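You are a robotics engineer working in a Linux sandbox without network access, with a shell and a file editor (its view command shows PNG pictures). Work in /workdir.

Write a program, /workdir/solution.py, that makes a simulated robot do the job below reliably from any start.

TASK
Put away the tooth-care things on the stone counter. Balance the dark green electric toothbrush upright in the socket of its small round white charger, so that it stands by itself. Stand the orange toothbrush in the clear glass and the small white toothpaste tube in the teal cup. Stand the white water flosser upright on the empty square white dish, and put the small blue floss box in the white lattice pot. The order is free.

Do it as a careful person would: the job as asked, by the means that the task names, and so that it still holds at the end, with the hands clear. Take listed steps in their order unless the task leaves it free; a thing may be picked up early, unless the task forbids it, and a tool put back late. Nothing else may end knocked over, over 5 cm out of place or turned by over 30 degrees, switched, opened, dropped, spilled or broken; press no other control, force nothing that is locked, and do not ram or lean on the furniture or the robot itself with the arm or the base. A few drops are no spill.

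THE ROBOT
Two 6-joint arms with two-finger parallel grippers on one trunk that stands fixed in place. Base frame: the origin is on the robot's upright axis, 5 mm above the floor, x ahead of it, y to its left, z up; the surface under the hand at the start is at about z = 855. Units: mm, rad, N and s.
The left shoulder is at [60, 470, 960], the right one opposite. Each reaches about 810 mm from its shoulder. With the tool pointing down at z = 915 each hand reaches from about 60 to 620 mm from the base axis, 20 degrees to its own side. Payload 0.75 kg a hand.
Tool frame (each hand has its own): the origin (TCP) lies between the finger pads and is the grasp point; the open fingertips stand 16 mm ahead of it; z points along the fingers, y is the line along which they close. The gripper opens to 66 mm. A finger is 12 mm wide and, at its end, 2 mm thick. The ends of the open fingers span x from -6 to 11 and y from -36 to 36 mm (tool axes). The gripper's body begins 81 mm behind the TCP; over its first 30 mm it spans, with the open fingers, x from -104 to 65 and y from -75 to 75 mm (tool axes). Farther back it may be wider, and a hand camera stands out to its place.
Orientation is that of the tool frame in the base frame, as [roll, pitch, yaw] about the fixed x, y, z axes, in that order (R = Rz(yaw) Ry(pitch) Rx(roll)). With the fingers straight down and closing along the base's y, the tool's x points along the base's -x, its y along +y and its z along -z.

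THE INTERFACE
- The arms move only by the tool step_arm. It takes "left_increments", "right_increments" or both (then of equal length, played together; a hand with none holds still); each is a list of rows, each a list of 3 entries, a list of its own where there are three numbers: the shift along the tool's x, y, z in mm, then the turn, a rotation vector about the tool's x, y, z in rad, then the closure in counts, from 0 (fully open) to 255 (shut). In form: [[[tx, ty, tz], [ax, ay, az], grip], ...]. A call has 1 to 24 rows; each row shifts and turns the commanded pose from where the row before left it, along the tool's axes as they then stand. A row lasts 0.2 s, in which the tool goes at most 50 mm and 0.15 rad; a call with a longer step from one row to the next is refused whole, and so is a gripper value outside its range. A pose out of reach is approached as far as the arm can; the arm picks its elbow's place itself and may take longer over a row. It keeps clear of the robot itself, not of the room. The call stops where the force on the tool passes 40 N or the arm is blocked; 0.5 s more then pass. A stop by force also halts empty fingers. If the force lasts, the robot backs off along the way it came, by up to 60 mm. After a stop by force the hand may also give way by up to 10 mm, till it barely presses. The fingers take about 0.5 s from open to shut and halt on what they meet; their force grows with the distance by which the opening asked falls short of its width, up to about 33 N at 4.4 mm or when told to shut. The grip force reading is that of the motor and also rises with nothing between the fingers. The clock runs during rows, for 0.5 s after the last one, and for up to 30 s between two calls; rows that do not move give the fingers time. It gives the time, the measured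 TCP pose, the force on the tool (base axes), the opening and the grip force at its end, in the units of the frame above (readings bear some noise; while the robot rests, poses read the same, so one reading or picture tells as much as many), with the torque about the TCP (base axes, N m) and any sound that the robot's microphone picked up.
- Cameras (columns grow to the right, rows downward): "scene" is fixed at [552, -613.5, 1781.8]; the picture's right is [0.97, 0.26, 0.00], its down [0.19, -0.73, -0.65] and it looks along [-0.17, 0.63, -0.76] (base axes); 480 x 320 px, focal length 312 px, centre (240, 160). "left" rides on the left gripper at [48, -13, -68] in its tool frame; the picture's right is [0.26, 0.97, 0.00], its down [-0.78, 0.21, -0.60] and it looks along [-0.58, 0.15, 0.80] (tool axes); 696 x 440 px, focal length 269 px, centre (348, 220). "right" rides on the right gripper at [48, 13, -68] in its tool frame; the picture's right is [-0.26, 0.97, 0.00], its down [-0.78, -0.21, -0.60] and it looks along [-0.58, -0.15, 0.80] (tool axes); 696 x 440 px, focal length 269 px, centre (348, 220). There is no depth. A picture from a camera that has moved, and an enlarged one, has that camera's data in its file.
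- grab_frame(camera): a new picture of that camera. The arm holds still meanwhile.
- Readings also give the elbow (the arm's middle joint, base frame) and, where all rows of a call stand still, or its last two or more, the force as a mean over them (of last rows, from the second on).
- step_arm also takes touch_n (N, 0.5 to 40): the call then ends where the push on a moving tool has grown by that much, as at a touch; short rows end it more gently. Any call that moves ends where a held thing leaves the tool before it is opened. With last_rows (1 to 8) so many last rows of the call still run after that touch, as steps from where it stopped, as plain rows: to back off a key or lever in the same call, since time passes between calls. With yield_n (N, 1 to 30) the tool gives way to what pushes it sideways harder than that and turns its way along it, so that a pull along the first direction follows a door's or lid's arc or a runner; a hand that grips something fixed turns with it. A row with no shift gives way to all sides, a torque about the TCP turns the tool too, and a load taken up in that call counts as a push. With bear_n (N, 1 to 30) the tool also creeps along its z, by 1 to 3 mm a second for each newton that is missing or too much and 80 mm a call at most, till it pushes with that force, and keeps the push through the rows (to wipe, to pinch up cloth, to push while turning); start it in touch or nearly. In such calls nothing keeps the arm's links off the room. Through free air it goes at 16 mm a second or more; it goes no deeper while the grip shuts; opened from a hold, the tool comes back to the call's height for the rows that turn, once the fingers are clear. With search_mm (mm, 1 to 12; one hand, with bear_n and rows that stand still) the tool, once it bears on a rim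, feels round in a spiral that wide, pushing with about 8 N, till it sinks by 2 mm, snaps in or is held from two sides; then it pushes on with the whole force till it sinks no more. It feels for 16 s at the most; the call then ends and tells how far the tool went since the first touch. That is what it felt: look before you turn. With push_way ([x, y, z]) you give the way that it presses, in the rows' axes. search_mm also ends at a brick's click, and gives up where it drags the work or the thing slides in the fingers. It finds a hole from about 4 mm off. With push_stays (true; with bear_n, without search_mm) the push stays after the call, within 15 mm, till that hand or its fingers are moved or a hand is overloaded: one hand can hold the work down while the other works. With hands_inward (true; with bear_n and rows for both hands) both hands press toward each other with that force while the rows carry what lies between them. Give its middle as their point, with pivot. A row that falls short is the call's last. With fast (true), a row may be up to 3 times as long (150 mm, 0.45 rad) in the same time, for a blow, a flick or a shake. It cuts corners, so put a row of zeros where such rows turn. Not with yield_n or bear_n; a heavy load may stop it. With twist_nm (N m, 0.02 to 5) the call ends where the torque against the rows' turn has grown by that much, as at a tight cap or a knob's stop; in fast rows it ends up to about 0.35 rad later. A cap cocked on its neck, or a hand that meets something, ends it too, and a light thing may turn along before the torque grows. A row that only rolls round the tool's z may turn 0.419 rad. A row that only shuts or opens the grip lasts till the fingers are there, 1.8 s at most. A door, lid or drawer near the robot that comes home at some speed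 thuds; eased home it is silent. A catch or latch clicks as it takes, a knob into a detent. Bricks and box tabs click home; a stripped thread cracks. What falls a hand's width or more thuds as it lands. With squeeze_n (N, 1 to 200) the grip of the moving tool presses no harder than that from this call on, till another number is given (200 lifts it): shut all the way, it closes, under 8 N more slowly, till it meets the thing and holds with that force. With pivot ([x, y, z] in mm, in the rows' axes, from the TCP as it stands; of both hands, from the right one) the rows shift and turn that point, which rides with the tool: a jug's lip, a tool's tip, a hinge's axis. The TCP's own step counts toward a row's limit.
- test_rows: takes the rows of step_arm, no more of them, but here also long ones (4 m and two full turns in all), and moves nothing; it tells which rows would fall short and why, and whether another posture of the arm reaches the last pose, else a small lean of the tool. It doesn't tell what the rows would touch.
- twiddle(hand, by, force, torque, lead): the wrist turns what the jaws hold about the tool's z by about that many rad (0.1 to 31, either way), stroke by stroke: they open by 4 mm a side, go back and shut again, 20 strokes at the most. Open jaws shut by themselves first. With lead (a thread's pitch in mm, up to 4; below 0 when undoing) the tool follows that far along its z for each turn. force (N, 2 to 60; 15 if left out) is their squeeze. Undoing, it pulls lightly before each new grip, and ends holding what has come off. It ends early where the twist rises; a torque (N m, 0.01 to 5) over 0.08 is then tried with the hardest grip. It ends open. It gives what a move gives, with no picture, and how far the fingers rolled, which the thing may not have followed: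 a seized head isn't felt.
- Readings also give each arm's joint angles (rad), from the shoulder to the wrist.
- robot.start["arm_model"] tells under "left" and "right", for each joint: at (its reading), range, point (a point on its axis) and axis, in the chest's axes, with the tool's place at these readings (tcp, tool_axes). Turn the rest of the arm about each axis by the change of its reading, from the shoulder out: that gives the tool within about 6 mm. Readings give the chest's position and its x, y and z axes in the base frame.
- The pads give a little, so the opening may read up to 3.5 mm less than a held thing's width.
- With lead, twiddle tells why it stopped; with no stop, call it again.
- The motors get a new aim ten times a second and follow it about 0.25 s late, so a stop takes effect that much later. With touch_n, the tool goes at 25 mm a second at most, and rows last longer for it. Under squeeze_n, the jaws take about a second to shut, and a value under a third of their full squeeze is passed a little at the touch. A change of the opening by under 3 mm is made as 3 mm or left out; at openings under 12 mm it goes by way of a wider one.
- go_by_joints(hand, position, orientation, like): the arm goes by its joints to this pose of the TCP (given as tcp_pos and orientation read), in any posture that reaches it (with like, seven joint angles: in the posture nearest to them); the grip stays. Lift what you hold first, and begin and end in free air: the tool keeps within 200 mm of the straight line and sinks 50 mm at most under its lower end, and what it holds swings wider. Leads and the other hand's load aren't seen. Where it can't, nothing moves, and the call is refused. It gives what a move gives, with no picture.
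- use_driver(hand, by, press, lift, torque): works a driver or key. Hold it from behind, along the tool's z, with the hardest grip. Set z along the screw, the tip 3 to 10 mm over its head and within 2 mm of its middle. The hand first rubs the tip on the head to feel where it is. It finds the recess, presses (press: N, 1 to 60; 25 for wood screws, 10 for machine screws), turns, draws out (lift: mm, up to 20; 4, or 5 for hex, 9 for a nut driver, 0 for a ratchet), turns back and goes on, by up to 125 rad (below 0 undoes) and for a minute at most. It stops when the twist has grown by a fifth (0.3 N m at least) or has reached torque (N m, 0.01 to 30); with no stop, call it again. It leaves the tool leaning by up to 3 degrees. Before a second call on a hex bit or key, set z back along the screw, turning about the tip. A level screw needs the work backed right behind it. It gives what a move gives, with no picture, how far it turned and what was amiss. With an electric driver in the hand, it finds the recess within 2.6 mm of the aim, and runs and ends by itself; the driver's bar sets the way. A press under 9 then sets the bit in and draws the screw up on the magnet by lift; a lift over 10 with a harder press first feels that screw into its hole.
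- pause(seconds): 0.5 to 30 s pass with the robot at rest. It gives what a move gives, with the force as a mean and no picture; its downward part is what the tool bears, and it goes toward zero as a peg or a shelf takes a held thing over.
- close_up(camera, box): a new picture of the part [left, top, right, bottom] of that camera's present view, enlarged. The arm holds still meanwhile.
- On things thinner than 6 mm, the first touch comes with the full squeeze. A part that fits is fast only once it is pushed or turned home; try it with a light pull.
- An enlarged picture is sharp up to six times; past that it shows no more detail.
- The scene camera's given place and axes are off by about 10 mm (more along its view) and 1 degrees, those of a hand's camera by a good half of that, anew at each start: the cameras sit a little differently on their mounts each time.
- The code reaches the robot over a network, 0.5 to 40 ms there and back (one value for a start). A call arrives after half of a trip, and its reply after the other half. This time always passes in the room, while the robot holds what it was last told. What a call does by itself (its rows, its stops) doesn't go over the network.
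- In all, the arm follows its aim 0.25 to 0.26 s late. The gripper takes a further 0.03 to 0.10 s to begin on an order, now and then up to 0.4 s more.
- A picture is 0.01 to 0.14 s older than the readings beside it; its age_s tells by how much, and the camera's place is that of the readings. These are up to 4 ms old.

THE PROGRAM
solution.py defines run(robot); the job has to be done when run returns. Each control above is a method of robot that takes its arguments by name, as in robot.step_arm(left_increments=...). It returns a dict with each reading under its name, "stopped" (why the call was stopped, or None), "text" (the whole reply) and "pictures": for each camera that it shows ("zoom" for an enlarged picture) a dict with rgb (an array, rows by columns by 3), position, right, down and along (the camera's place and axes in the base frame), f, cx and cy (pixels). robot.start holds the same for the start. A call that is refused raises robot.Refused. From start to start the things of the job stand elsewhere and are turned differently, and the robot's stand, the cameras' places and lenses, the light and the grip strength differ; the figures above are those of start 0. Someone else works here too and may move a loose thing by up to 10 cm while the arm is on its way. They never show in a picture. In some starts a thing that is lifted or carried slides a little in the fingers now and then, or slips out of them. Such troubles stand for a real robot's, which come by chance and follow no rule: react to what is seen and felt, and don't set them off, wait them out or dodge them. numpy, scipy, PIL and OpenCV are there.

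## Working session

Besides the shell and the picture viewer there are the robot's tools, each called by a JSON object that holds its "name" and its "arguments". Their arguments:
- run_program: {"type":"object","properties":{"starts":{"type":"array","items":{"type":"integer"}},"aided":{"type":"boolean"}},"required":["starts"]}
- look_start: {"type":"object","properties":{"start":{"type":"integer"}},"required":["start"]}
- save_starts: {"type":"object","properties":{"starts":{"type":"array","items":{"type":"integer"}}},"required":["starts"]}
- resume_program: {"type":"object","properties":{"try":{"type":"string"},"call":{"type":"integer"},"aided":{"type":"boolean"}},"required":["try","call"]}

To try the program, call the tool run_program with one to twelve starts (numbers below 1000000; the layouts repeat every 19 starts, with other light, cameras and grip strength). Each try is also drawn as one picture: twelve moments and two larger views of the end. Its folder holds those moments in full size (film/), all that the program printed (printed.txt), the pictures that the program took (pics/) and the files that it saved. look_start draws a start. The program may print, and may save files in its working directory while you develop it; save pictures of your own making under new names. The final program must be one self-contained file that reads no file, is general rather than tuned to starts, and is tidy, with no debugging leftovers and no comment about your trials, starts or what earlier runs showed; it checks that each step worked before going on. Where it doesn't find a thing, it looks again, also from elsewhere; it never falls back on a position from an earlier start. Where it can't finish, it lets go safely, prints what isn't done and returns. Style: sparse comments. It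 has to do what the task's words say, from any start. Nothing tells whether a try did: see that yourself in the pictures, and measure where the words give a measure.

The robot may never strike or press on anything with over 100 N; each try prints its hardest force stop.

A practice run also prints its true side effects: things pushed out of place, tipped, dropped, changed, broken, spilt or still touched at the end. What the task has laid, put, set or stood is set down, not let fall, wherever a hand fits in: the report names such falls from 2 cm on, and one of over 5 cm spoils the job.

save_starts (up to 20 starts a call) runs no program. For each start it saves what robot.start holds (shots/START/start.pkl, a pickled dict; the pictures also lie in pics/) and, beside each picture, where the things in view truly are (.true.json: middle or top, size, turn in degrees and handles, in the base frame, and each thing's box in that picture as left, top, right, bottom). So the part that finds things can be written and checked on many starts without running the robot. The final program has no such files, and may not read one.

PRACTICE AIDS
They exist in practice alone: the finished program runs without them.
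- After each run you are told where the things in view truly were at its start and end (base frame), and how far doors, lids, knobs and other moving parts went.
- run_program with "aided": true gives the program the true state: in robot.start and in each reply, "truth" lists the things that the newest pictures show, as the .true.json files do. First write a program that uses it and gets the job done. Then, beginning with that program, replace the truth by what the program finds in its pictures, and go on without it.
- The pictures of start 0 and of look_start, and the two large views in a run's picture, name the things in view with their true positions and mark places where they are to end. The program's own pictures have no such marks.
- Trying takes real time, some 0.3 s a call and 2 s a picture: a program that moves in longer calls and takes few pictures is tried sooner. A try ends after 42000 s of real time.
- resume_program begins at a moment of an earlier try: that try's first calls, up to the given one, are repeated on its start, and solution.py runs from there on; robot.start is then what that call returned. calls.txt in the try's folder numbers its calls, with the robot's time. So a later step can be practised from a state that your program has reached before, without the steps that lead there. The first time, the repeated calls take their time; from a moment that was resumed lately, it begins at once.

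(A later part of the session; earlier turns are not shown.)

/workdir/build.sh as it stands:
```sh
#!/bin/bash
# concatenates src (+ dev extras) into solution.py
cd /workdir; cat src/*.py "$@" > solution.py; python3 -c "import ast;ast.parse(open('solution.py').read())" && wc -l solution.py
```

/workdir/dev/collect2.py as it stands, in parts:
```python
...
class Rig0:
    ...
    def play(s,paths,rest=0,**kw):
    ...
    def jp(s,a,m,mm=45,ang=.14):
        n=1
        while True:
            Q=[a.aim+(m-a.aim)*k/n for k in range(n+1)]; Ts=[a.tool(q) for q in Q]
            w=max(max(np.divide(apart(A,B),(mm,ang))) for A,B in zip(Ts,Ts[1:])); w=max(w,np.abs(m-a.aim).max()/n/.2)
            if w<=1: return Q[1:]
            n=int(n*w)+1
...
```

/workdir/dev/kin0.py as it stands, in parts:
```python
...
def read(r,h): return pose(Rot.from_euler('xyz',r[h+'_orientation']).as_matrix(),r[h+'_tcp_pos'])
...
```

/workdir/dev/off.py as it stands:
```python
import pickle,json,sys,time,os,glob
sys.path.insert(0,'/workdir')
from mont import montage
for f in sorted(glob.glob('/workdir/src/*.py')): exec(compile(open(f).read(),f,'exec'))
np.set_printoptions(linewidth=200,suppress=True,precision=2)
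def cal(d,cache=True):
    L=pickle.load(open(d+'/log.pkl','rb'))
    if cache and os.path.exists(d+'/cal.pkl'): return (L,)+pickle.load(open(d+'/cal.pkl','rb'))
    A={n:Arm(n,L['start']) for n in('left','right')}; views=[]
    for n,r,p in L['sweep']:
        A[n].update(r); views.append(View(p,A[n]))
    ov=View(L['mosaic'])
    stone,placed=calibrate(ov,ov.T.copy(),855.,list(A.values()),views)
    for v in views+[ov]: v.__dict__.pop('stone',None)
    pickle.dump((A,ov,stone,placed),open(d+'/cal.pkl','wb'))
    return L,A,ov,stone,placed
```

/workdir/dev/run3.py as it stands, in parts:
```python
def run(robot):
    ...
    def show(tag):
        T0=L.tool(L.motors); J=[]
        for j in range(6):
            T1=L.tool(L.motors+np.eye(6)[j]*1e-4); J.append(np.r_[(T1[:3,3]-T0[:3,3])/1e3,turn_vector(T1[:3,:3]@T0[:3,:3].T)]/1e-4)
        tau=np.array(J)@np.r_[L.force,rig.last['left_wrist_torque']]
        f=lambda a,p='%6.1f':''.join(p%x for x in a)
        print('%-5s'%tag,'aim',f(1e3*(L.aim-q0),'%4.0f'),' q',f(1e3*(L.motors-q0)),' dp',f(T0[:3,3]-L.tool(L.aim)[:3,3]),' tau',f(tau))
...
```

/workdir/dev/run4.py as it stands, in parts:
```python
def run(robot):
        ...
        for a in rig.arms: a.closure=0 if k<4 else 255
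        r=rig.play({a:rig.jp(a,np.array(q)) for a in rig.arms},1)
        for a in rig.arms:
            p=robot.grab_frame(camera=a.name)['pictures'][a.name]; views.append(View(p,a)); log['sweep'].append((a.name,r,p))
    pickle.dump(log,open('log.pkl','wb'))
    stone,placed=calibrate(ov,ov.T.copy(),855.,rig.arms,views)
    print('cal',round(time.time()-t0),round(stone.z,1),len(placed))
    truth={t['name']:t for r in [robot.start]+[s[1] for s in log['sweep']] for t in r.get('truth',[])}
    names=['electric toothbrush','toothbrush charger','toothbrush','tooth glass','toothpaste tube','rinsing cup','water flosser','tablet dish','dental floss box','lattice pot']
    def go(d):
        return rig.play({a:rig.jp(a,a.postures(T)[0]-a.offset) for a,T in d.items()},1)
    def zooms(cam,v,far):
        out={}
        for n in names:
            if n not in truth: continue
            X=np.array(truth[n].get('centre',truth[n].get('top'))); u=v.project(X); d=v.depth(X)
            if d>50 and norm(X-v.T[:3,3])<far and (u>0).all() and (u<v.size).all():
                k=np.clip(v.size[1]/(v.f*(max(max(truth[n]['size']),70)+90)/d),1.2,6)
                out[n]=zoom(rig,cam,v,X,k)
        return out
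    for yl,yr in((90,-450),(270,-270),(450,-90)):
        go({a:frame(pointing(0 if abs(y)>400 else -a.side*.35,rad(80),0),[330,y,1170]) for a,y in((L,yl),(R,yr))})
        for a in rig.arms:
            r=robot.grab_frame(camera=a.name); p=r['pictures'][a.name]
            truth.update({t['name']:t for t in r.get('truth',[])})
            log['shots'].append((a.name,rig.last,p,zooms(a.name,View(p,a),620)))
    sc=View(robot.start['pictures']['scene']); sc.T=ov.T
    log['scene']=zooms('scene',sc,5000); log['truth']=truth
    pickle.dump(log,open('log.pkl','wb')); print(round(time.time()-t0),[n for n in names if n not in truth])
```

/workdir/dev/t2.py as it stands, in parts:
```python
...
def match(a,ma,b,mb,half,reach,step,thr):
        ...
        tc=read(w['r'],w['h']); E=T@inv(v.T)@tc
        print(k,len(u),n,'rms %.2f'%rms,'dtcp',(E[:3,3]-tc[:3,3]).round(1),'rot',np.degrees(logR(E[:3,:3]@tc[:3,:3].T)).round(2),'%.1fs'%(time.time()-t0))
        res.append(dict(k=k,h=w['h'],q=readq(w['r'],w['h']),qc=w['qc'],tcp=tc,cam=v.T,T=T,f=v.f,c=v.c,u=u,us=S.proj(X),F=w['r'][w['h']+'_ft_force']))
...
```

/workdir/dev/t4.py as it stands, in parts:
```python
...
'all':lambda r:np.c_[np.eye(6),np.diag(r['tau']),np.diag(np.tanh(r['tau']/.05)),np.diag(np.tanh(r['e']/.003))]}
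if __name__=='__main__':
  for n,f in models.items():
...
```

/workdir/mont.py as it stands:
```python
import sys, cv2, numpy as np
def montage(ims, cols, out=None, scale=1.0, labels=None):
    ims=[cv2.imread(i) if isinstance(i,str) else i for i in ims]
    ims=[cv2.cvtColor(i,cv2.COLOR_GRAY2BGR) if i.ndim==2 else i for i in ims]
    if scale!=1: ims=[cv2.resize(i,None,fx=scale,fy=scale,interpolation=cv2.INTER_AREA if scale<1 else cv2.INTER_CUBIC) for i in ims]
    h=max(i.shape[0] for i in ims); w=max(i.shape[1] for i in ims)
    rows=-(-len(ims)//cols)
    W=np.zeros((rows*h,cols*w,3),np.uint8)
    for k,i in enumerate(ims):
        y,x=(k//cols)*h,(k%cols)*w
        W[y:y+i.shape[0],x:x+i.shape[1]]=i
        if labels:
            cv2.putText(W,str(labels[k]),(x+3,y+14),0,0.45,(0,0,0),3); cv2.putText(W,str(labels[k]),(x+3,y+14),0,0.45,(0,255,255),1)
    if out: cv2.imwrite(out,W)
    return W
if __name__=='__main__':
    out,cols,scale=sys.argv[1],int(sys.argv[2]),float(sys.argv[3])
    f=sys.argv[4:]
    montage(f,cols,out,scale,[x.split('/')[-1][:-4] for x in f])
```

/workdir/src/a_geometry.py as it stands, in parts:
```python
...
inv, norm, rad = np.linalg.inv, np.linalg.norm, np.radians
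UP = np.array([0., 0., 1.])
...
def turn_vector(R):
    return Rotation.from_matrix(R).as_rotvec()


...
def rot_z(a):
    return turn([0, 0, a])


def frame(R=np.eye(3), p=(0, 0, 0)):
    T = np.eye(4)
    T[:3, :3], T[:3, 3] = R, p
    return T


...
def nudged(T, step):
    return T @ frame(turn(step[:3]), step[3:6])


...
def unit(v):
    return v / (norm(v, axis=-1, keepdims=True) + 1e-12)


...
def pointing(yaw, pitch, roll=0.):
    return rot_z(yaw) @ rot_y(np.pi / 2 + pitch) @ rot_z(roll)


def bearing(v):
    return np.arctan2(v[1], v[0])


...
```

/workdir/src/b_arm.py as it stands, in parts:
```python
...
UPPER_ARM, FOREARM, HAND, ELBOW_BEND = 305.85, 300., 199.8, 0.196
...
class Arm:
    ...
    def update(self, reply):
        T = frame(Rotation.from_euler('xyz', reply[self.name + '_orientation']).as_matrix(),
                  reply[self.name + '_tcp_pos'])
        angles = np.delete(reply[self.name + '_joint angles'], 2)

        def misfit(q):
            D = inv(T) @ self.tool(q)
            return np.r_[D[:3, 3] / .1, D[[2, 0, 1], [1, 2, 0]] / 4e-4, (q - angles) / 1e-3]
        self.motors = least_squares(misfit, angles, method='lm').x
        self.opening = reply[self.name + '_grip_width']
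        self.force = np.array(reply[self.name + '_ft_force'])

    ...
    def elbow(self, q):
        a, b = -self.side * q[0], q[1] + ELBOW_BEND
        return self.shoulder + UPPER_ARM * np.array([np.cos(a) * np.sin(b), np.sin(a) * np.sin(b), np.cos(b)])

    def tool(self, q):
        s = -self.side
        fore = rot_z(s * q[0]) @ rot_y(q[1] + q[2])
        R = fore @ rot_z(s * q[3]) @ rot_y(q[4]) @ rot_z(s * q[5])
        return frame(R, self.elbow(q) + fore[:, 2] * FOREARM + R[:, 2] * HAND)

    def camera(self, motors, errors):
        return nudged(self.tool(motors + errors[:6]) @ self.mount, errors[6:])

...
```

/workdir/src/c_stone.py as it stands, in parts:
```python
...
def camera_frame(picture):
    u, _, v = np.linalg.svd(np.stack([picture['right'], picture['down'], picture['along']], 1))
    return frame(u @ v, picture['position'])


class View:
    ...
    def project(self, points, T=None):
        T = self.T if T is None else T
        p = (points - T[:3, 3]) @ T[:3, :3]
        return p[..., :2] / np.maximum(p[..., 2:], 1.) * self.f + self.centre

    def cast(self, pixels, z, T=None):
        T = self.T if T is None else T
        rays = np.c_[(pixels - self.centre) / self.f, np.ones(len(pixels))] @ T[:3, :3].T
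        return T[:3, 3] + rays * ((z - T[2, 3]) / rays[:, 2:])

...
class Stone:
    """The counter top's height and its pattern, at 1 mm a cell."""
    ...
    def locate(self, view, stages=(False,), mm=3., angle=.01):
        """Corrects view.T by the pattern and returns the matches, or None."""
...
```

```bash
cd /workdir
cat >> dev/off.py <<'E'
RUNS={int(d.split('start')[1]):d for d in glob.glob('/workdir/runs/00[678]_start*')}
def show(ims,cols,out='/workdir/v/a.png',scale=1.,labels=None):
    montage([np.ascontiguousarray(i[...,::-1]) if i.ndim==3 else i for i in ims],cols,out,scale,labels)
E
cat > dev/t7.py <<'E'
exec(open('/workdir/dev/off.py').read())
cv2.setNumThreads(1)
for k in sorted(RUNS)[int(sys.argv[1])::2]:
    L,A,ov,stone,placed=cal(RUNS[k])
    out=[]
    for n,r,p,z in L['shots']:
        A[n].update(r); v=View(p,A[n]); T0=v.T
        f=stone.locate(v,(False,False))
        if f:
            tcp=inv(A[n].camera(v.motors,A[n].errors))@A[n].pose
            out.append('%s%4d %s'%(n[0],len(f[0]),''.join('%5.1f'%x for x in (v.T@tcp-T0@tcp)[:3,3])))
        else: out.append(n[0]+' fail'+' '*15)
    print(k,'z%5.1f'%(stone.z-L['truth']['tablet dish']['foot_top_z'][0]),' |'.join(out),flush=True)
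E
export OMP_NUM_THREADS=1 OPENBLAS_NUM_THREADS=1; (python3 dev/t7.py 0 > /tmp/o0 & python3 dev/t7.py 1 > /tmp/o1; wait); sort -n /tmp/o0 /tmp/o1
```

```text
19 z -1.3 l 706  -1.4  1.3 -0.7 |r 775  -1.9 -0.4 -1.1 |l 496  -1.0  0.8 -1.2 |r 821  -1.7  0.7 -1.5 |l 378  -0.7  0.3 -2.2 |r 702  -2.5  0.6 -2.5
20 z -1.3 l 486  -1.4 -1.1 -1.2 |r 577   1.0 -1.3  0.2 |l 495  -1.4 -1.0 -0.3 |r 787   0.7 -0.6  0.3 |l 331  -0.4 -0.4  0.4 |r 675   0.6 -0.6  1.0
21 z  1.4 l 273   1.0  3.2  1.4 |r 386  -0.4 -0.4  0.2 |l 223   0.7  1.9  0.8 |r 490  -0.9  1.8 -0.6 |l 243  -0.0  0.1  0.4 |r 470  -0.7  1.8 -2.2
22 z  0.4 l 478  -2.1 -1.6 -2.6 |r 283  -0.9 -0.2  0.0 |l 601  -0.9 -1.0 -0.6 |r 353  -0.6 -1.0  0.3 |l 499  -0.1 -0.4 -0.2 |r 293   0.1 -1.1  1.1
23 z  3.3 l 542  -0.0 -0.2  0.1 |r 532  -0.9  0.6  1.8 |l 520   0.1 -0.1  0.9 |r 583  -0.5  0.9  1.6 |l 572   0.0  0.3  0.8 |r 585  -0.5  1.2  0.3
24 z -1.4 l 492  -1.2 -1.5 -1.6 |r 484   0.7 -0.7 -0.4 |l 557  -0.3 -1.5 -0.6 |r 654   0.9 -0.8 -0.1 |l 432   0.1 -0.0 -0.7 |r 451   0.5 -0.8  0.7
25 z -2.2 l 461  -0.4  0.5 -0.1 |r 701   0.1  0.6 -0.8 |l 517  -0.3  0.4 -0.4 |r 753  -0.9  2.3 -1.6 |l 314  -0.0  0.2 -0.4 |r 547  -2.5  2.7 -3.4
26 z  1.2 l 452   0.4  1.8  1.3 |r 461   0.2 -0.4  0.1 |l 459   0.1  1.0  0.6 |r 661  -0.8  0.8 -0.3 |l 491   0.7  0.2  0.2 |r 553  -1.6  0.0 -1.0
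27 z -1.7 l 425   0.9  0.9  0.4 |r 619  -0.6 -0.7 -1.3 |l 299   0.5  0.5 -0.3 |r 754  -0.8  0.1 -0.8 |l 217   0.2  1.2 -0.1 |r 594  -0.7  0.3 -0.9
28 z  1.8 l 337  -2.2 -0.2 -2.3 |r 301  -1.5  0.5  1.0 |l 442  -1.4  0.0 -1.9 |r 400  -0.5 -1.3  1.3 |l 330  -0.9  0.7 -2.1 |r 403   0.2 -1.5  1.4
29 z  1.8 l 497   1.7 -1.0  2.6 |r 425  -0.7  0.7  0.9 |l 473   0.7 -0.3  2.1 |r 422  -0.4  0.3  0.9 |l 278   0.2  0.1  1.5 |r 350  -0.4  0.8  0.7
30 z -1.0 l 475   0.4  1.2  1.2 |r 322  -0.9  0.4 -0.9 |l 442   0.2  1.1  0.4 |r 453  -2.5  1.4 -1.7 |l 440   0.2  0.6  0.2 |r 390  -2.8  2.0 -2.8
31 z  2.5 l 624  -0.7 -0.1 -1.8 |r 411   0.6 -1.3 -1.6 |l 626   0.1 -1.0 -0.9 |r 647  -0.1 -2.2 -1.0 |l 481   0.1 -0.5 -0.8 |r 545  -1.2 -3.4 -0.1
32 z  0.3 l 527   0.8  1.3  0.2 |r 693  -0.1 -0.4 -0.2 |l 544   0.6  1.0 -0.6 |r 604  -0.1  0.4 -0.2 |l 311   0.1  0.9 -1.4 |r 490  -0.2 -0.1 -0.4
33 z  1.9 l 456  -0.5  0.4 -0.4 |r 345   1.1 -0.5  0.6 |l 466   0.1 -0.0 -0.1 |r 352  -0.0 -1.5  0.3 |l 383   0.0  0.4 -0.3 |r 385   0.7 -2.7  1.1
34 z -2.0 l 201  -2.3 -0.7 -0.8 |r 353  -1.3 -0.0  0.1 |l 244  -1.9 -0.6  0.9 |r 394  -1.6  0.2 -0.0 |l 179  -1.2  1.8  0.8 |r 327  -0.3  1.3 -0.2
35 z  1.1 l 456   0.9  0.7  1.2 |r 313  -1.9 -0.1  0.2 |l 451   1.0  0.8  1.2 |r 384  -1.1  1.1 -0.5 |l 503   0.5 -0.0  1.2 |r 439  -0.8  1.1 -1.2
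36 z -0.1 l 679  -0.7 -1.3 -1.1 |r 499   1.1 -0.7 -0.4 |l 599  -0.3 -1.3 -0.6 |r 728   0.6 -0.6  0.1 |l 586  -0.9 -1.1  0.1 |r 657   0.4  0.2 -0.0
37 z  2.5 l 487  -1.0 -0.4  0.1 |r 492   0.5  0.7  1.4 |l 412  -0.1 -0.6  1.0 |r 732   0.8 -1.1  1.4 |l 481  -0.9 -0.7  1.1 |r 558   2.2 -1.1  2.8
```

```bash
cd /workdir && cat > dev/t8.py <<'E'
exec(open('/workdir/dev/off.py').read())
cv2.setNumThreads(1)
def prep(k):
    fn=RUNS[k]+'/match.pkl'
    if os.path.exists(fn): return pickle.load(open(fn,'rb'))
    L,A,ov,stone,placed=cal(RUNS[k]); st=Stone(stone.z,[ov]); M=[]
    for n,r,p,*_ in L['sweep']+L['shots']:
        A[n].update(r); v=View(p,A[n])
        f=st.locate(v,(False,False),6,.02)
        if f and len(f[0])>30:
            some=np.linspace(0,len(f[0])-1,min(len(f[0]),100)).astype(int); v.rgb=None; del v.stone
            v.ft=np.r_[r[n+'_ft_force'],r[n+'_wrist_torque']]
            M.append((v,f[0][some],ov.project(f[1][some])))
    ov.rgb=None
    out=(A,ov,camera_frame(L['mosaic']),stone.z,M,L['truth']['electric toothbrush']['foot_top_z'][0])
    pickle.dump(out,open(fn,'wb')); return out
def grav(a,q):
    # unit gravity torques
    pts=lambda q:np.array([a.elbow(q)[2]*.6,(a.tool(q)[2,3]-HAND*a.tool(q)[2,2])*.5,(a.tool(q)[2,3]-110*a.tool(q)[2,2])*.8]).sum()
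    return -np.array([(pts(q+1e-4*e)-pts(q))/1e-4 for e in np.eye(6)])/100
if __name__=='__main__':
  for k in sorted(RUNS)[int(sys.argv[1])::2][:4]:
    A,ov,nom,z,M,zt=prep(k); arms=list(A.values())
    for v,_,_ in M: v.g=grav(v.arm,v.motors)
    for mode in('base','flex','lens','place','all'):
        on=lambda m:1. if mode in(m,'all') else 1e-9
        sa=np.r_[np.sqrt(np.diag(arms[0].doubt)),np.array([.004,.004,.01,.01])*on('flex'),np.array([.01,.01])*on('lens'),np.array([.005,.005,3,3,3])*on('place')]
        spread=np.r_[rad([1.]*3),10,10,20,30,.01*on('lens'),sa,sa]; n=len(sa)
        def mis(x):
            y=x*spread; sc=nudged(nom,y[:6]); rows=[]
            for v,here,there in M:
                e=y[8:].reshape(2,n)[arms.index(v.arm)]
                T=v.arm.camera(v.motors+np.r_[0,e[12:16],0]*v.g,e[:12])
                B=frame(np.eye(3),v.arm.shoulder); T=nudged(B,np.r_[e[18:20],0,e[20:23]])@inv(B)@T
                u=(here-v.centre)/v.f; h=v.centre+v.f*u*(1+e[16]+e[17]*(u*u).sum(1,keepdims=True))
                rows.append((v.project(ov.cast((there-ov.centre)*(1+y[7])+ov.centre,855+y[6],sc),T)-h).ravel())
            return np.concatenate(rows+[x])
        x0=np.zeros(len(spread)); D=inv(nom)@ov.T; x0[:6]=np.r_[turn_vector(D[:3,:3]),D[:3,3]]; x0[6]=z-855
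        for i,a in enumerate(arms): x0[8+i*n:20+i*n]=a.errors
        f=least_squares(mis,x0/spread,loss='soft_l1',max_nfev=12); y=f.x*spread
        print(k,'%-6s'%mode,len(M),'rms %.2f'%np.sqrt(np.mean(f.fun[:-len(y)]**2)),'dz %.1f'%(855+y[6]-zt),'sc',np.degrees(y[:3]),y[3:6],'f%.3f'%y[7],*[np.r_[e[12:20]*1e3,e[20:]].round(1) for e in y[8:].reshape(2,n)] if mode!='base' else [np.r_[np.degrees(e[:9]),e[9:12]].round(1) for e in y[8:].reshape(2,n)],flush=True)
E
export OMP_NUM_THREADS=1 OPENBLAS_NUM_THREADS=1; (python3 dev/t8.py 0 > /tmp/o0 & python3 dev/t8.py 1 > /tmp/o1; wait); cat /tmp/o0 /tmp/o1 | sed 's/ -\?0\. / /g; s/  */ /g'
```

```text
19 base 22 rms 0.41 dz -1.6 sc [-1.42 -0.26 -0.66] [ 1.85 -11.09 30.16] f0.000 [-0.2 0.4 -0.2 0.3 2.3 1.3 0.3 -0.2 -0.2 -3.2 -8.2 4. ] [-0.4 0.2 0.1 1.5 1.1 3.6 0.1 0.2 0.3 -1.6 -2.5 3. ]
19 flex 22 rms 0.35 dz 0.8 sc [-1.42 -0.26 -0.62] [ 1.43 -12.59 27.27] f0.000 [ 0.6 -0.1 -4. 6.7 ] [ 0.6 2.7 -8.7 -14.2 ]
19 lens 22 rms 0.40 dz -1.6 sc [-1.43 -0.27 -0.65] [ 1.99 -11.32 29.47] f-0.001 [ 0.9 -1.1 ] [-0. 2. -1. 0.]
19 place 22 rms 0.32 dz 0.6 sc [-1.47 -0.28 -0.67] [ 1.62 -13.04 24.74] f-0.000 [-0. -1. -5.6 0.6 1.5 -0.7] [ 1.5 -10.8 -0.9 0.4]
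19 all 22 rms 0.30 dz 0.1 sc [-1.45 -0.25 -0.63] [ 0.44 -12.15 21.07] f-0.002 [-0. -1.5 -1.2 10.6 -1.6 -1. -1. -3.9 0.4 1.8 0.2] [ 0.1 3. -2. -7.8 1.3 -0.1 1.9 -9.9 0.1 -1.1 -0.5]
21 base 19 rms 0.45 dz 0.4 sc [-0.13 0.96 0.79] [-18.71 0.61 3.39] f0.000 [ 1.4 0.3 -0.5 -0.4 -2.2 0.2 -0.3 -0.1 -0.1 2.4 5.3 -7.9] [-1.5 0.2 0.7 2.2 1.2 -0.3 -0.2 -0.1 0.7 -1.3 2.1]
21 flex 19 rms 0.40 dz 1.4 sc [-0.17 0.78 0.72] [-15.2 -1.32 2.1 ] f-0.000 [-0.2 -0.7 6.3 3.7 ] [ 0.8 -0.3 -5.6 -3.1 ]
21 lens 19 rms 0.45 dz 0.3 sc [-0.1 0.99 0.79] [-19.23 1.15 0.91] f-0.002 [ -1.1 0.3 ] [-0. 2.6 -0.4 ]
21 place 19 rms 0.38 dz 1.0 sc [-0.2 0.64 0.49] [-10.58 -1.37 1.99] f-0.000 [ 1.1 5.4 -1.4 0.3 -0.4] [-0. -0.5 -6.5 2.1 0.2 0.4]
21 all 19 rms 0.37 dz 2.3 sc [-0.17 0.66 0.48] [-11.14 -2.04 -4.52] f-0.007 [-0. -2.6 -0.5 0.5 1.2 -0.3 1.4 5. -1.4 -0.1 -0.7] [ 0.3 -1.2 -4. -0.2 1.1 -0.3 -1.7 -4.8 2.1 0.7 0.5]
23 base 22 rms 0.40 dz 2.8 sc [-0.29 0.4 0.9 ] [-0.77 6.37 -9.37] f-0.000 [ 0.7 -0.3 -0.2 -1.2 -0.2 -0.1 -4.8 2.4 -10.7] [ 0.3 0.1 -0.1 -2.9 1.2 -0.7 0.4 0.2 0.1 0.9 0.2 4.5]
23 flex 22 rms 0.37 dz -0.1 sc [-0.23 0.46 0.93] [-1.87 9.96 -5.92] f-0.000 [-0. 1.5 6.3 4.5 ] [ 0.2 -2.7 8.9 11.3 ]
23 lens 22 rms 0.40 dz 2.9 sc [-0.25 0.42 0.89] [ -1.14 7.06 -12.46] f-0.003 [-0. 1. 0.1 ] [ -0.5 ]
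23 place 22 rms 0.35 dz 1.2 sc [-0.27 0.34 0.82] [ 0.17 7.85 -6.58] f0.000 [-0. 2. 4.2 -0.6 -0.3 -0.1] [ -6.6 2.5 0.5 0.8 0.4]
23 all 22 rms 0.34 dz 0.8 sc [-0.3 0.36 0.84] [ 0.02 7.44 -2.23] f0.005 [-0.2 0.3 -0.4 0.4 0.9 0.2 2.8 4.2 -0.6 -0.3 0.1] [-0.4 -3.7 1.8 7. 1.6 1.2 -6.6 1.1 0.5 0.7 0.2]
25 base 22 rms 0.51 dz -3.0 sc [-0.14 1.08 1.33] [-16.23 -2.87 -12.85] f0.000 [-0.2 0.5 -0.4 1.5 -1.4 -1.1 -0.8 -0.1 7.2 1.3 7. ] [-0.2 -0.1 0.5 -0.8 -0.9 -1.1 0.4 -0.2 -5.4 -3.4]
25 flex 22 rms 0.43 dz -1.9 sc [-0.08 1.04 1.25] [-14.84 -2.25 -12.15] f0.000 [-0.2 -2.3 3.2 3.8 ] [ 0.6 -3.9 -7.4 -2.7 ]
25 lens 22 rms 0.51 dz -2.9 sc [-0.05 1.07 1.35] [-16.29 -1.35 -17.34] f-0.005 [ 2.1 1.6 ] [-0. 1.2 0.3 ]
25 place 22 rms 0.38 dz -1.8 sc [-0.09 0.88 1.12] [-12.73 -1.31 -14.94] f-0.000 [-0. 0.8 0.3 -1.4 0.7 -0.7] [ 2. -12.6 0.6 -0.7 0.4]
25 all 22 rms 0.36 dz -2.1 sc [-0.09 0.87 1.12] [-12.36 -1.1 -16.24] f-0.002 [-0.5 -2.7 0.6 0.8 1.1 0.8 1. -0.8 -1.4 0.9 -1.3] [ -0.2 -1.9 5.6 6.5 -1.3 0.3 2.9 -15.3 0.5 -0.9 1. ]
20 base 22 rms 0.34 dz -1.4 sc [-0.99 0.35 0.75] [-3.95 -6.02 10.67] f-0.000 [ 0.9 0.1 0.2 -1.2 -2.4 -1.4 0.1 0.1 -0.9 1.4 16.2] [-0.7 -0.2 0.5 1. -0.5 -1. -0.1 0.3 0.2 -3.5 3.6 -5.8]
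20 flex 22 rms 0.32 dz -0.3 sc [-1.01 0.38 0.76] [-4.18 -7.29 9.81] f-0.000 [ 0.8 0.9 -2.7 -3.1 ] [-0.2 0.9 -0.6 -2.8 ]
20 lens 22 rms 0.33 dz -1.6 sc [-1. 0.4 0.72] [-4.84 -6.19 12.01] f0.002 [ -1.8 -1.7 ] [-0. -4. -0.2 ]
20 place 22 rms 0.29 dz -1.2 sc [-1.05 0.38 0.71] [-3.87 -7. 7.1 ] f0.000 [-0. 1.5 -6.1 -1.2 1.3 -0.3] [ 1.7 2. 1.1 -0.7 ]
20 all 22 rms 0.28 dz -1.5 sc [-1.04 0.37 0.73] [-4.01 -6.54 6.22] f-0.001 [-0.1 0.1 0.9 2.2 -2.3 -0.9 1.2 -6.1 -1.3 1.7 0.1] [-0.3 0.6 -1.1 -2.3 1.1 0.5 1.3 2.5 1.1 -1. -0.4]
22 base 22 rms 0.42 dz -0.9 sc [-0.07 0.14 1.35] [ 2.88 7.4 -15.96] f-0.000 [ 0.5 0.2 -0.1 -1.3 8. -0.5 -0.1 -0.2 -1.5 -9.6 0.3] [-0.2 0.6 -0.7 -1.1 2.1 -0.7 0.4 0.1 2.6 4. ]
22 flex 22 rms 0.36 dz -0.6 sc [-0.05 0.23 1.39] [ 0.61 7.62 -14.7 ] f-0.000 [ 0.3 -2.1 -3.5 -1. ] [-0.1 -0.3 7.1 1.4 ]
22 lens 22 rms 0.41 dz -0.5 sc [-0.01 0.23 1.33] [ 1.23 8.28 -21.94] f-0.008 [ 5.1 0.7 ] [ -2.4 -0.3 ]
22 place 22 rms 0.34 dz -0.0 sc [-0.01 0.22 1.42] [ 1.52 7.88 -15.31] f-0.000 [ 1.3 -5.9 -0.7 -0.3 0.5] [-0. -3.5 4.7 0.4 0.7 -0.2]
22 all 22 rms 0.33 dz 1.2 sc [-0.05 0.21 1.43] [ 0.8 6.25 -13.97] f0.001 [-0.3 -3. 1.7 3.4 -0.8 -0.4 1.5 -6.8 -0.7 -0.5 1.4] [ -1.1 -1.8 -6.3 -3.6 -1.1 -4. 3.9 0.5 0.9 -1.2]
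24 base 22 rms 0.40 dz -1.1 sc [-0.03 -0.84 -0.4 ] [ 9.46 -3.93 3.86] f-0.000 [-0.7 -0.3 0.5 0.6 0.5 -3.1 -0.1 -0.3 -0.1 0.2 2.5 -1.9] [ 0.2 -0.3 1. 0.3 -2.9 -0.5 0.1 -5.3 3.4]
24 flex 22 rms 0.35 dz -0.4 sc [-0. -0.75 -0.35] [ 7.92 -3.78 3.16] f-0.000 [-0.3 -2.4 -6.2 1.2 ] [-0.6 -1.4 0.4 2.1 ]
24 lens 22 rms 0.40 dz -1.1 sc [-0.03 -0.81 -0.41] [ 9.01 -3.86 2.37] f-0.002 [ 1.6 -0.4 ] [ 0.5 -0.3 ]
24 place 22 rms 0.34 dz -0.7 sc [ 0.01 -0.61 -0.27] [ 4.41 -3.29 4.98] f-0.000 [-0. -2.5 -3.5 0.8 -0.3 0.4] [-0. 2.7 2.6 -0.9 -0.2 -0.7]
24 all 22 rms 0.33 dz -1.5 sc [-0. -0.59 -0.27] [ 4.12 -2.78 4.91] f-0.000 [-0.2 -1.1 -0.9 4.6 0.8 0.2 -2.1 -2.8 0.8 -0.1 0.1] [-0.1 0.4 4.1 2.8 1. -0.5 4.2 1. -0.8 -0.3 -0.3]
26 base 22 rms 0.39 dz 0.8 sc [ 0.97 -1.21 -0.23] [ 9.62 -0.12 -5.07] f0.000 [ -0.9 -0.1 2.4 1.6 0.6 -0.3 -0.3 -4.5 3.1 -14. ] [-0.4 0.2 -0.3 1.2 -0.1 0.6 -0.1 -0.1 1.8 3.5 -8.1]
26 flex 22 rms 0.37 dz 0.9 sc [ 0.94 -1.28 -0.25] [10.8 -0.71 -4.88] f0.000 [-0.3 -1.8 2.3 3.5 ] [ 0.4 0.8 -2.2 -3.4 ]
26 lens 22 rms 0.38 dz 0.8 sc [ 0.97 -1.1 -0.26] [ 7.85 0.15 -10.82] f-0.007 [ -2.5 -0.1 ] [0. 2.5 0.9 ]
26 place 22 rms 0.34 dz -0.3 sc [ 0.87 -1.18 -0.23] [ 8.38 -1.03 -7.01] f-0.000 [ -1.5 5.2 0.9 1. 0.4] [-0. 1.4 -2.6 -1.3 -1.6 -0.6]
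26 all 22 rms 0.33 dz -0.4 sc [ 0.87 -1.16 -0.24] [ 8.14 -0.83 -8.8 ] f-0.001 [ 0.2 -0.5 -2.1 1.2 -1.5 -0.7 -1.3 6.1 0.8 1.1 -0.2] [ 0.1 1.4 0.8 -0.5 3.3 1.1 1.8 -2.4 -1.3 -1.7 ]
```

```bash
cd /workdir && cat > dev/t9.py <<'E'
exec(open('/workdir/dev/off.py').read())
ims=[]
for k in sorted(RUNS)[:12]:
    L,A,ov,stone,placed=cal(RUNS[k])
    for n in('left',):
        a=A[n]; C=nudged(a.mount,a.errors[6:]); S=[(r,p) for m,r,p in L['sweep'] if m==n]
        for grp,ys in((S[:4],(-33,33)),(S[4:],(0,))):
            v=View(grp[0][1]); v.T=C
            im=np.max([p['rgb'] for r,p in grp],0)
            for y in ys:
                P=np.array([[1,y,16],[10,y,16],[0,y,0.]]); u=v.project(P); c=u[:2].mean(0).round().astype(int)
                crop=cv2.resize(im[c[1]-15:c[1]+25,c[0]-20:c[0]+20],None,fx=5,fy=5,interpolation=cv2.INTER_CUBIC)
                crop=(255*(crop/255.)**.6).astype(np.uint8)
                for w in u: cv2.circle(crop,tuple(((w-c+[20.5,15.5])*5).astype(int).tolist()),2,(255,0,0),-1)
                ims.append(crop)
show(ims,9,scale=.9)
E
python3 dev/t9.py
```

```text
(no output)
```

View /workdir/v/a.png

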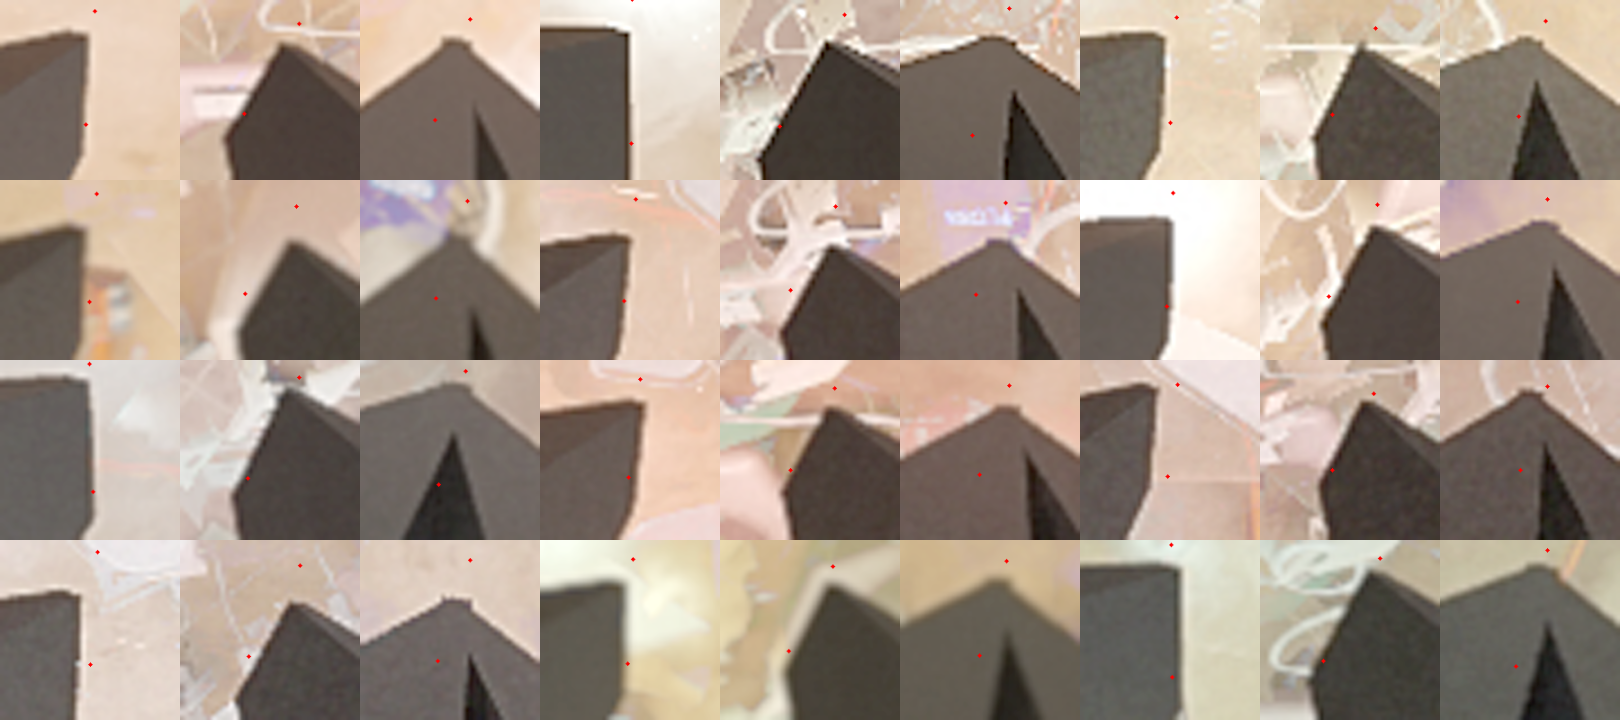

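```bash
cd /workdir && cat > dev/t10.py <<'E'
exec(open('/workdir/dev/off.py').read())
k=int(sys.argv[1]); L=pickle.load(open(RUNS[k]+'/log.pkl','rb'))
ims=[]
for n in sys.argv[2:]:
    n=[m for m in L['scene'] if m.endswith(n)][-1]
    Z=[z[n] for _,_,_,z in L['shots'] if n in z]
    Z=[Z[i] for i in np.linspace(0,len(Z)-1,3).astype(int)]+[L['scene'][n]]
    for z in Z:
        im=z['rgb']; h,w=im.shape[:2]; ims.append(cv2.resize(im[:,(w-h)//2:(w+h)//2],(400,400),interpolation=cv2.INTER_CUBIC))
show(ims,4)
E
python3 dev/t10.py 34 box flosser charger
```

```text
(no output)
```

View /workdir/v/a.png

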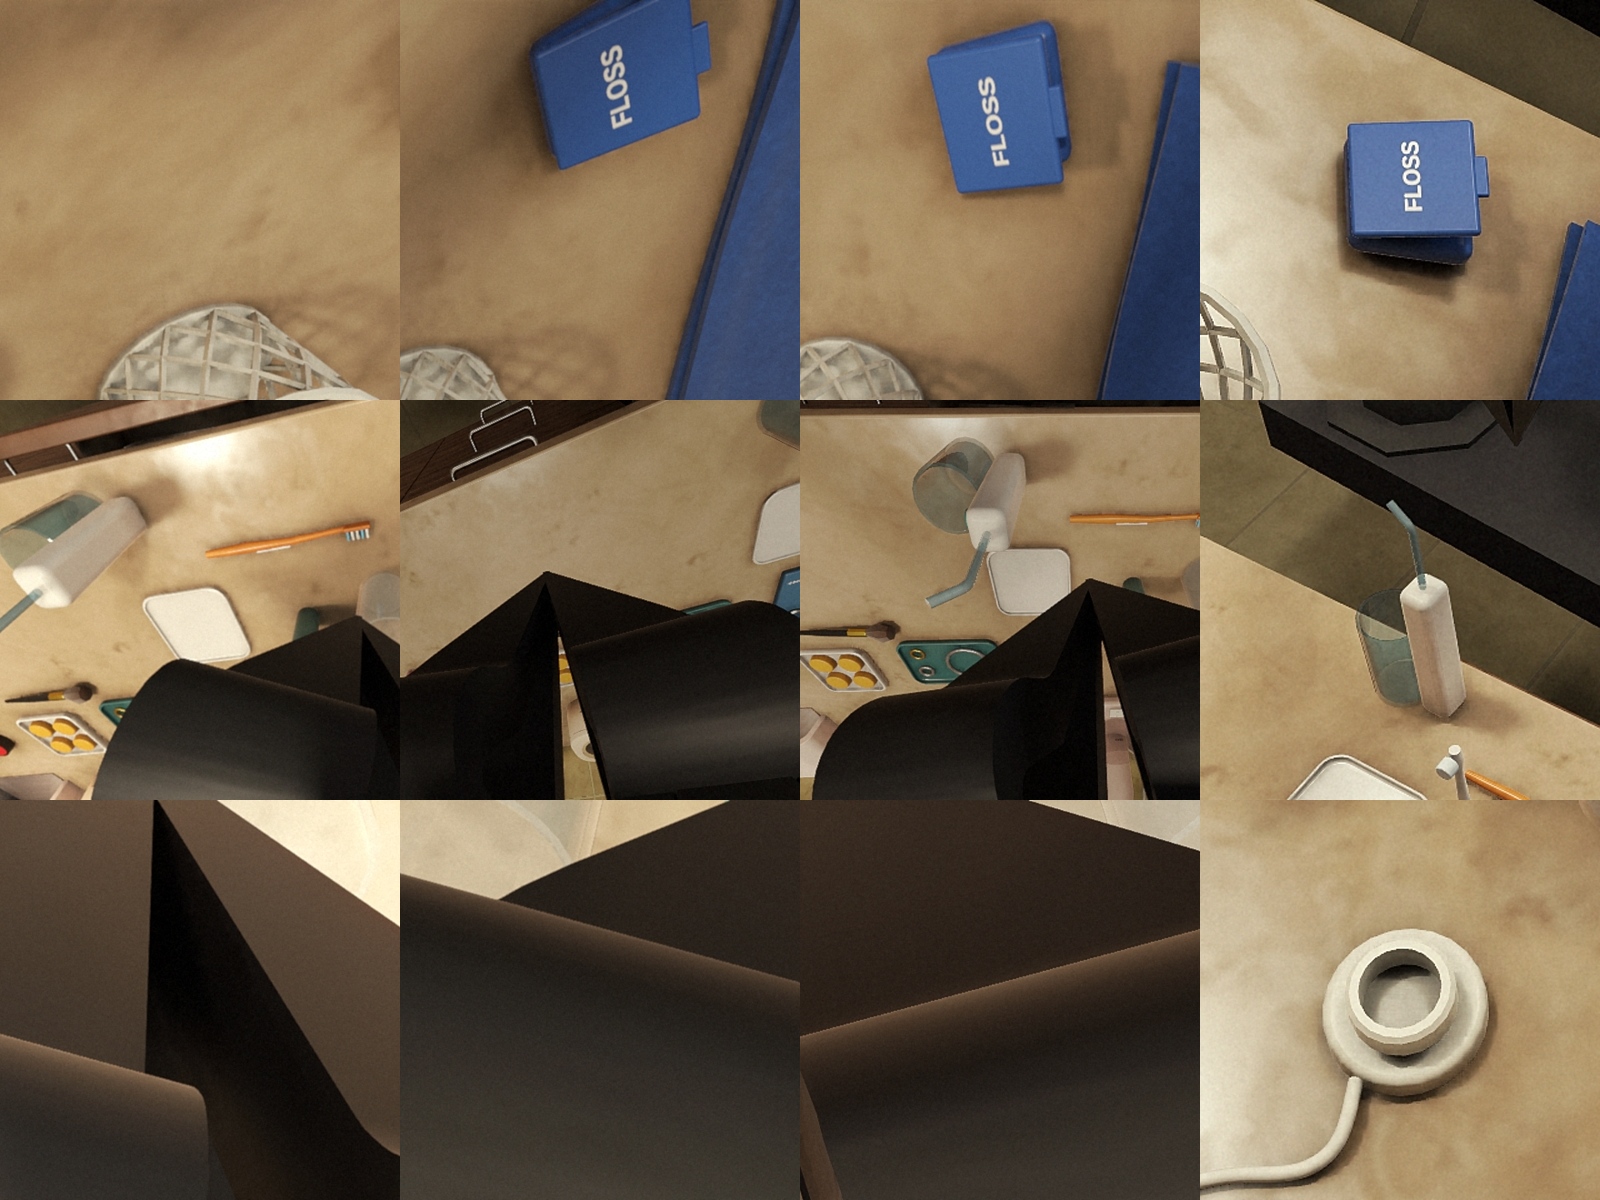

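```bash
cd /workdir && python3 - <<'E'
s=open('dev/run4.py').read()
a=s.index("    for yl,yr in"); b=s.index("    sc=View(")
s=s[:a]+'''    home=np.array([.0,-.4,1.6,0,1.6,0])
    rig.play({a:rig.jp(a,home) for a in rig.arms})
    for a in rig.arms:
        for x,y,z,yaw,pitch in((330,150,1150,0,50),(310,130,960,0.2,25),(310,40,930,0.,20),(310,130,1150,0,50)):
            go({a:frame(pointing(a.side*yaw,rad(pitch),0),[x,y*a.side,z])})
            r=robot.grab_frame(camera=a.name); p=r['pictures'][a.name]
            truth.update({t['name']:t for t in r.get('truth',[])})
            log['shots'].append((a.name,rig.last,p,zooms(a.name,View(p,a),700)))
        rig.play({a:rig.jp(a,home)})
    for q in([.3,-.2,1.5,.2,1.4,.3],[.3,-.2,1.5,.2,1.4,.3],[.1,-.4,1.6,0,1.5,0]):
        q=np.array(q); T=L.tool(q); t=rig.last['time']
        r=robot.go_by_joints(hand='left',position=T[:3,3].tolist(),orientation=Rotation.from_matrix(T[:3,:3]).as_euler('xyz').tolist(),like=np.insert(q,2,0).tolist())
        L.update(r); L.aim=q; print(round(r['time']-t,1),1e3*(L.motors-q),r['text'][:200].split('\\n')[0])
        rig.play({L:rig.jp(L,q-.1)}); rig.play({L:rig.jp(L,q)},1); print('  again',1e3*(L.motors-q))
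'''+s[b:]
open('dev/run5.py','w').write(s)
E
./build.sh dev/collect2.py dev/run5.py
```

```text
446 solution.py
```

{"name": "run_program", "arguments": {"starts": [25], "aided": true}}

```text
start 25: the program ran to its end; ended at 75 s after 123 calls; force stops 0; side effects: none; picture: runs/009_start25/film.png
truly, at the start (base frame, mm): electric toothbrush middle [505.0, 13.0, 965.0], turned 88.0 degrees; toothbrush charger top [627.0, 80.0, 866.0], turned -92.0 degrees; toothbrush middle [408.0, 18.0, 859.0], turned 88.0 degrees; tooth glass middle [529.0, 108.0, 904.0], turned 178.0 degrees; toothpaste tube middle [483.0, 295.0, 898.0], turned -30.0 degrees; rinsing cup middle [483.0, 207.0, 904.0], turned 138.0 degrees; water flosser middle [419.0, -331.0, 971.0], turned -77.0 degrees; tablet dish middle [492.0, -91.0, 858.0], turned 92.0 degrees; dental floss box middle [410.0, 382.0, 861.0], turned -19.0 degrees; lattice pot middle [508.0, 370.0, 896.0], turned -97.0 degrees; blue dental floss lid middle [410.0, 383.0, 876.0], turned to 14.9 degrees (shut 0.0, open 120.0); make-up brush middle [566.0, -439.0, 870.0], turned 90.0 degrees; wax disc middle [639.0, -467.0, 865.0], turned 88.0 degrees; wax disc middle [637.0, -514.0, 865.0], turned 88.0 degrees
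truly, at the end (base frame, mm): electric toothbrush middle [505.0, 13.0, 965.0], turned 88.0 degrees; toothbrush charger top [627.0, 80.0, 866.0], turned -92.0 degrees; toothbrush middle [408.0, 18.0, 859.0], turned 88.0 degrees; tooth glass middle [529.0, 108.0, 904.0], turned 178.0 degrees; toothpaste tube middle [483.0, 295.0, 898.0], turned -30.0 degrees; rinsing cup middle [483.0, 207.0, 904.0], turned 138.0 degrees; water flosser middle [419.0, -331.0, 971.0], turned -77.0 degrees; tablet dish middle [492.0, -91.0, 858.0], turned 92.0 degrees; dental floss box middle [410.0, 382.0, 861.0], turned -19.0 degrees; lattice pot middle [508.0, 370.0, 896.0], turned -97.0 degrees; water flosser button middle [430.0, -329.0, 979.0], slid to -0.0 (shut 0.0, open 3.0); blue dental floss lid middle [410.0, 383.0, 876.0], turned to 14.9 degrees (shut 0.0, open 120.0); polishing cloth middle [480.0, 583.0, 860.0], its own corners [[604.0, 528.0, 857.0], [603.0, 532.0, 863.0], [363.0, 524.0, 863.0], [364.0, 519.0, 857.0]], 52% lying open; make-up brush middle [566.0, -439.0, 870.0], turned 90.0 degrees; wax disc middle [639.0, -467.0, 865.0], turned 88.0 degrees; wax disc middle [637.0, -514.0, 865.0], turned 88.0 degrees
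truly, parts that move: blue dental floss lid turns from 0 (shut) to 120 (open) degrees: 14.9 at the start, 14.9 to 14.9 on the way, 14.9 at the end; electric toothbrush button slides from 0 (shut) to 2 (open) mm: -0 at the start, -0 to -0 on the way, -0 at the end; water flosser button slides from 0 (shut) to 3 (open) mm: -0 at the start, -0 to -0 on the way, -0 at the end; brush head turns from -40 (shut) to 40 (open) degrees: -40 at the start, -40 to -40 on the way, -40 at the end; pill crusher lever turns from 0 (shut) to 80 (open) degrees: 0 at the start, 0 to 0 on the way, 0 at the end; dental top drawer slides from 0 (shut) to 380 (open) mm: 0 at the start, 0 to 0 on the way, 0 at the end
cal 46 852.9 16
1.1 [-7.8 -2.3 18.1 -3.6  4.9 -9.2] time: 65.2
  again [-0.3  0.2 -6.8 -7.8  3.9  0.6]
0.8 [ 0.1  0.9 -3.9 -7.8  3.6  1.1] time: 68.6
  again [ 1.3  1.4 -3.  -9.7 -0.5  0.3]
0.9 [ 7.3 24.5 -4.5  4.7 -2.5  4.6] time: 72.0
  again [ 0.5 -0.4 -0.2 -2.8  1.1  2.7]
121 []
```

```bash
cd /workdir
cat > dev/t11.py <<'E'
exec(open('/workdir/dev/off.py').read())
L,A,ov,stone,placed=cal('runs/009_start25'); tr=L['truth']
S=[]
for n,r,p,z in L['shots']:
    A[n].update(r); v=View(p,A[n]); ok=stone.locate(v,(False,False)); S.append((v,z))
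S.append((ov,L['scene']))
def rect(name,i,w,z0,z1,s,flat=None):
    v,z=S[i]
    if name not in z: return np.zeros((10,10,3),np.uint8)
    c=View(z[name]); c.T=v.T
    X=np.array(tr[name].get('centre',tr[name].get('top'))); X[2]=stone.z
    d=X-c.T[:3,3]; el=np.degrees(np.arctan2(-d[2],norm(d[:2]))); az=np.degrees(bearing(d))-tr[name]['yaw']; d[2]=0; e=unit(np.cross(d,UP)); up=UP
    if flat is not None: X[2]+=flat; R=rot_z(rad(tr[name]['yaw'])); e,up=R[:,0],R[:,1]
    a,b=np.meshgrid(np.arange(-w,w,1/s),np.arange(z1,z0,-1/s))
    u=c.project(X+a[...,None]*e+b[...,None]*up).astype(np.float32)
    im=cv2.remap(c.rgb,u[...,0],u[...,1],cv2.INTER_CUBIC)
    im=(255*(im/255.)**.8).astype(np.uint8)
    for zz in range(-100,260,10):
        if z0<zz<z1:
            for xx in range(-100,101,10):
                if abs(xx)<w: cv2.circle(im,(int((xx+w)*s),int((z1-zz)*s)),1+(xx==0 and zz%50==0),(255,0,0),-1)
            if zz%20==0: cv2.putText(im,str(zz),(0,int((z1-zz)*s)),0,.4,(255,255,0),1)
    cv2.putText(im,'%d el%d az%d'%(i,el,az%360),(30,12),0,.45,(255,255,0),1)
    return im
ims=eval(sys.argv[1]); H=max(i.shape[0] for i in ims)
show([np.hstack([np.pad(i,((0,H-i.shape[0]),(0,4),(0,0))) for i in ims])],1,sys.argv[2])
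E
python3 dev/t11.py "[rect('electric toothbrush',i,30,-20,235,3.6) for i in (1,2,5)]+[rect('water flosser',i,58,-20,245,3.5) for i in (4,5,8)]" v/a.png
```

```text
(no output)
```

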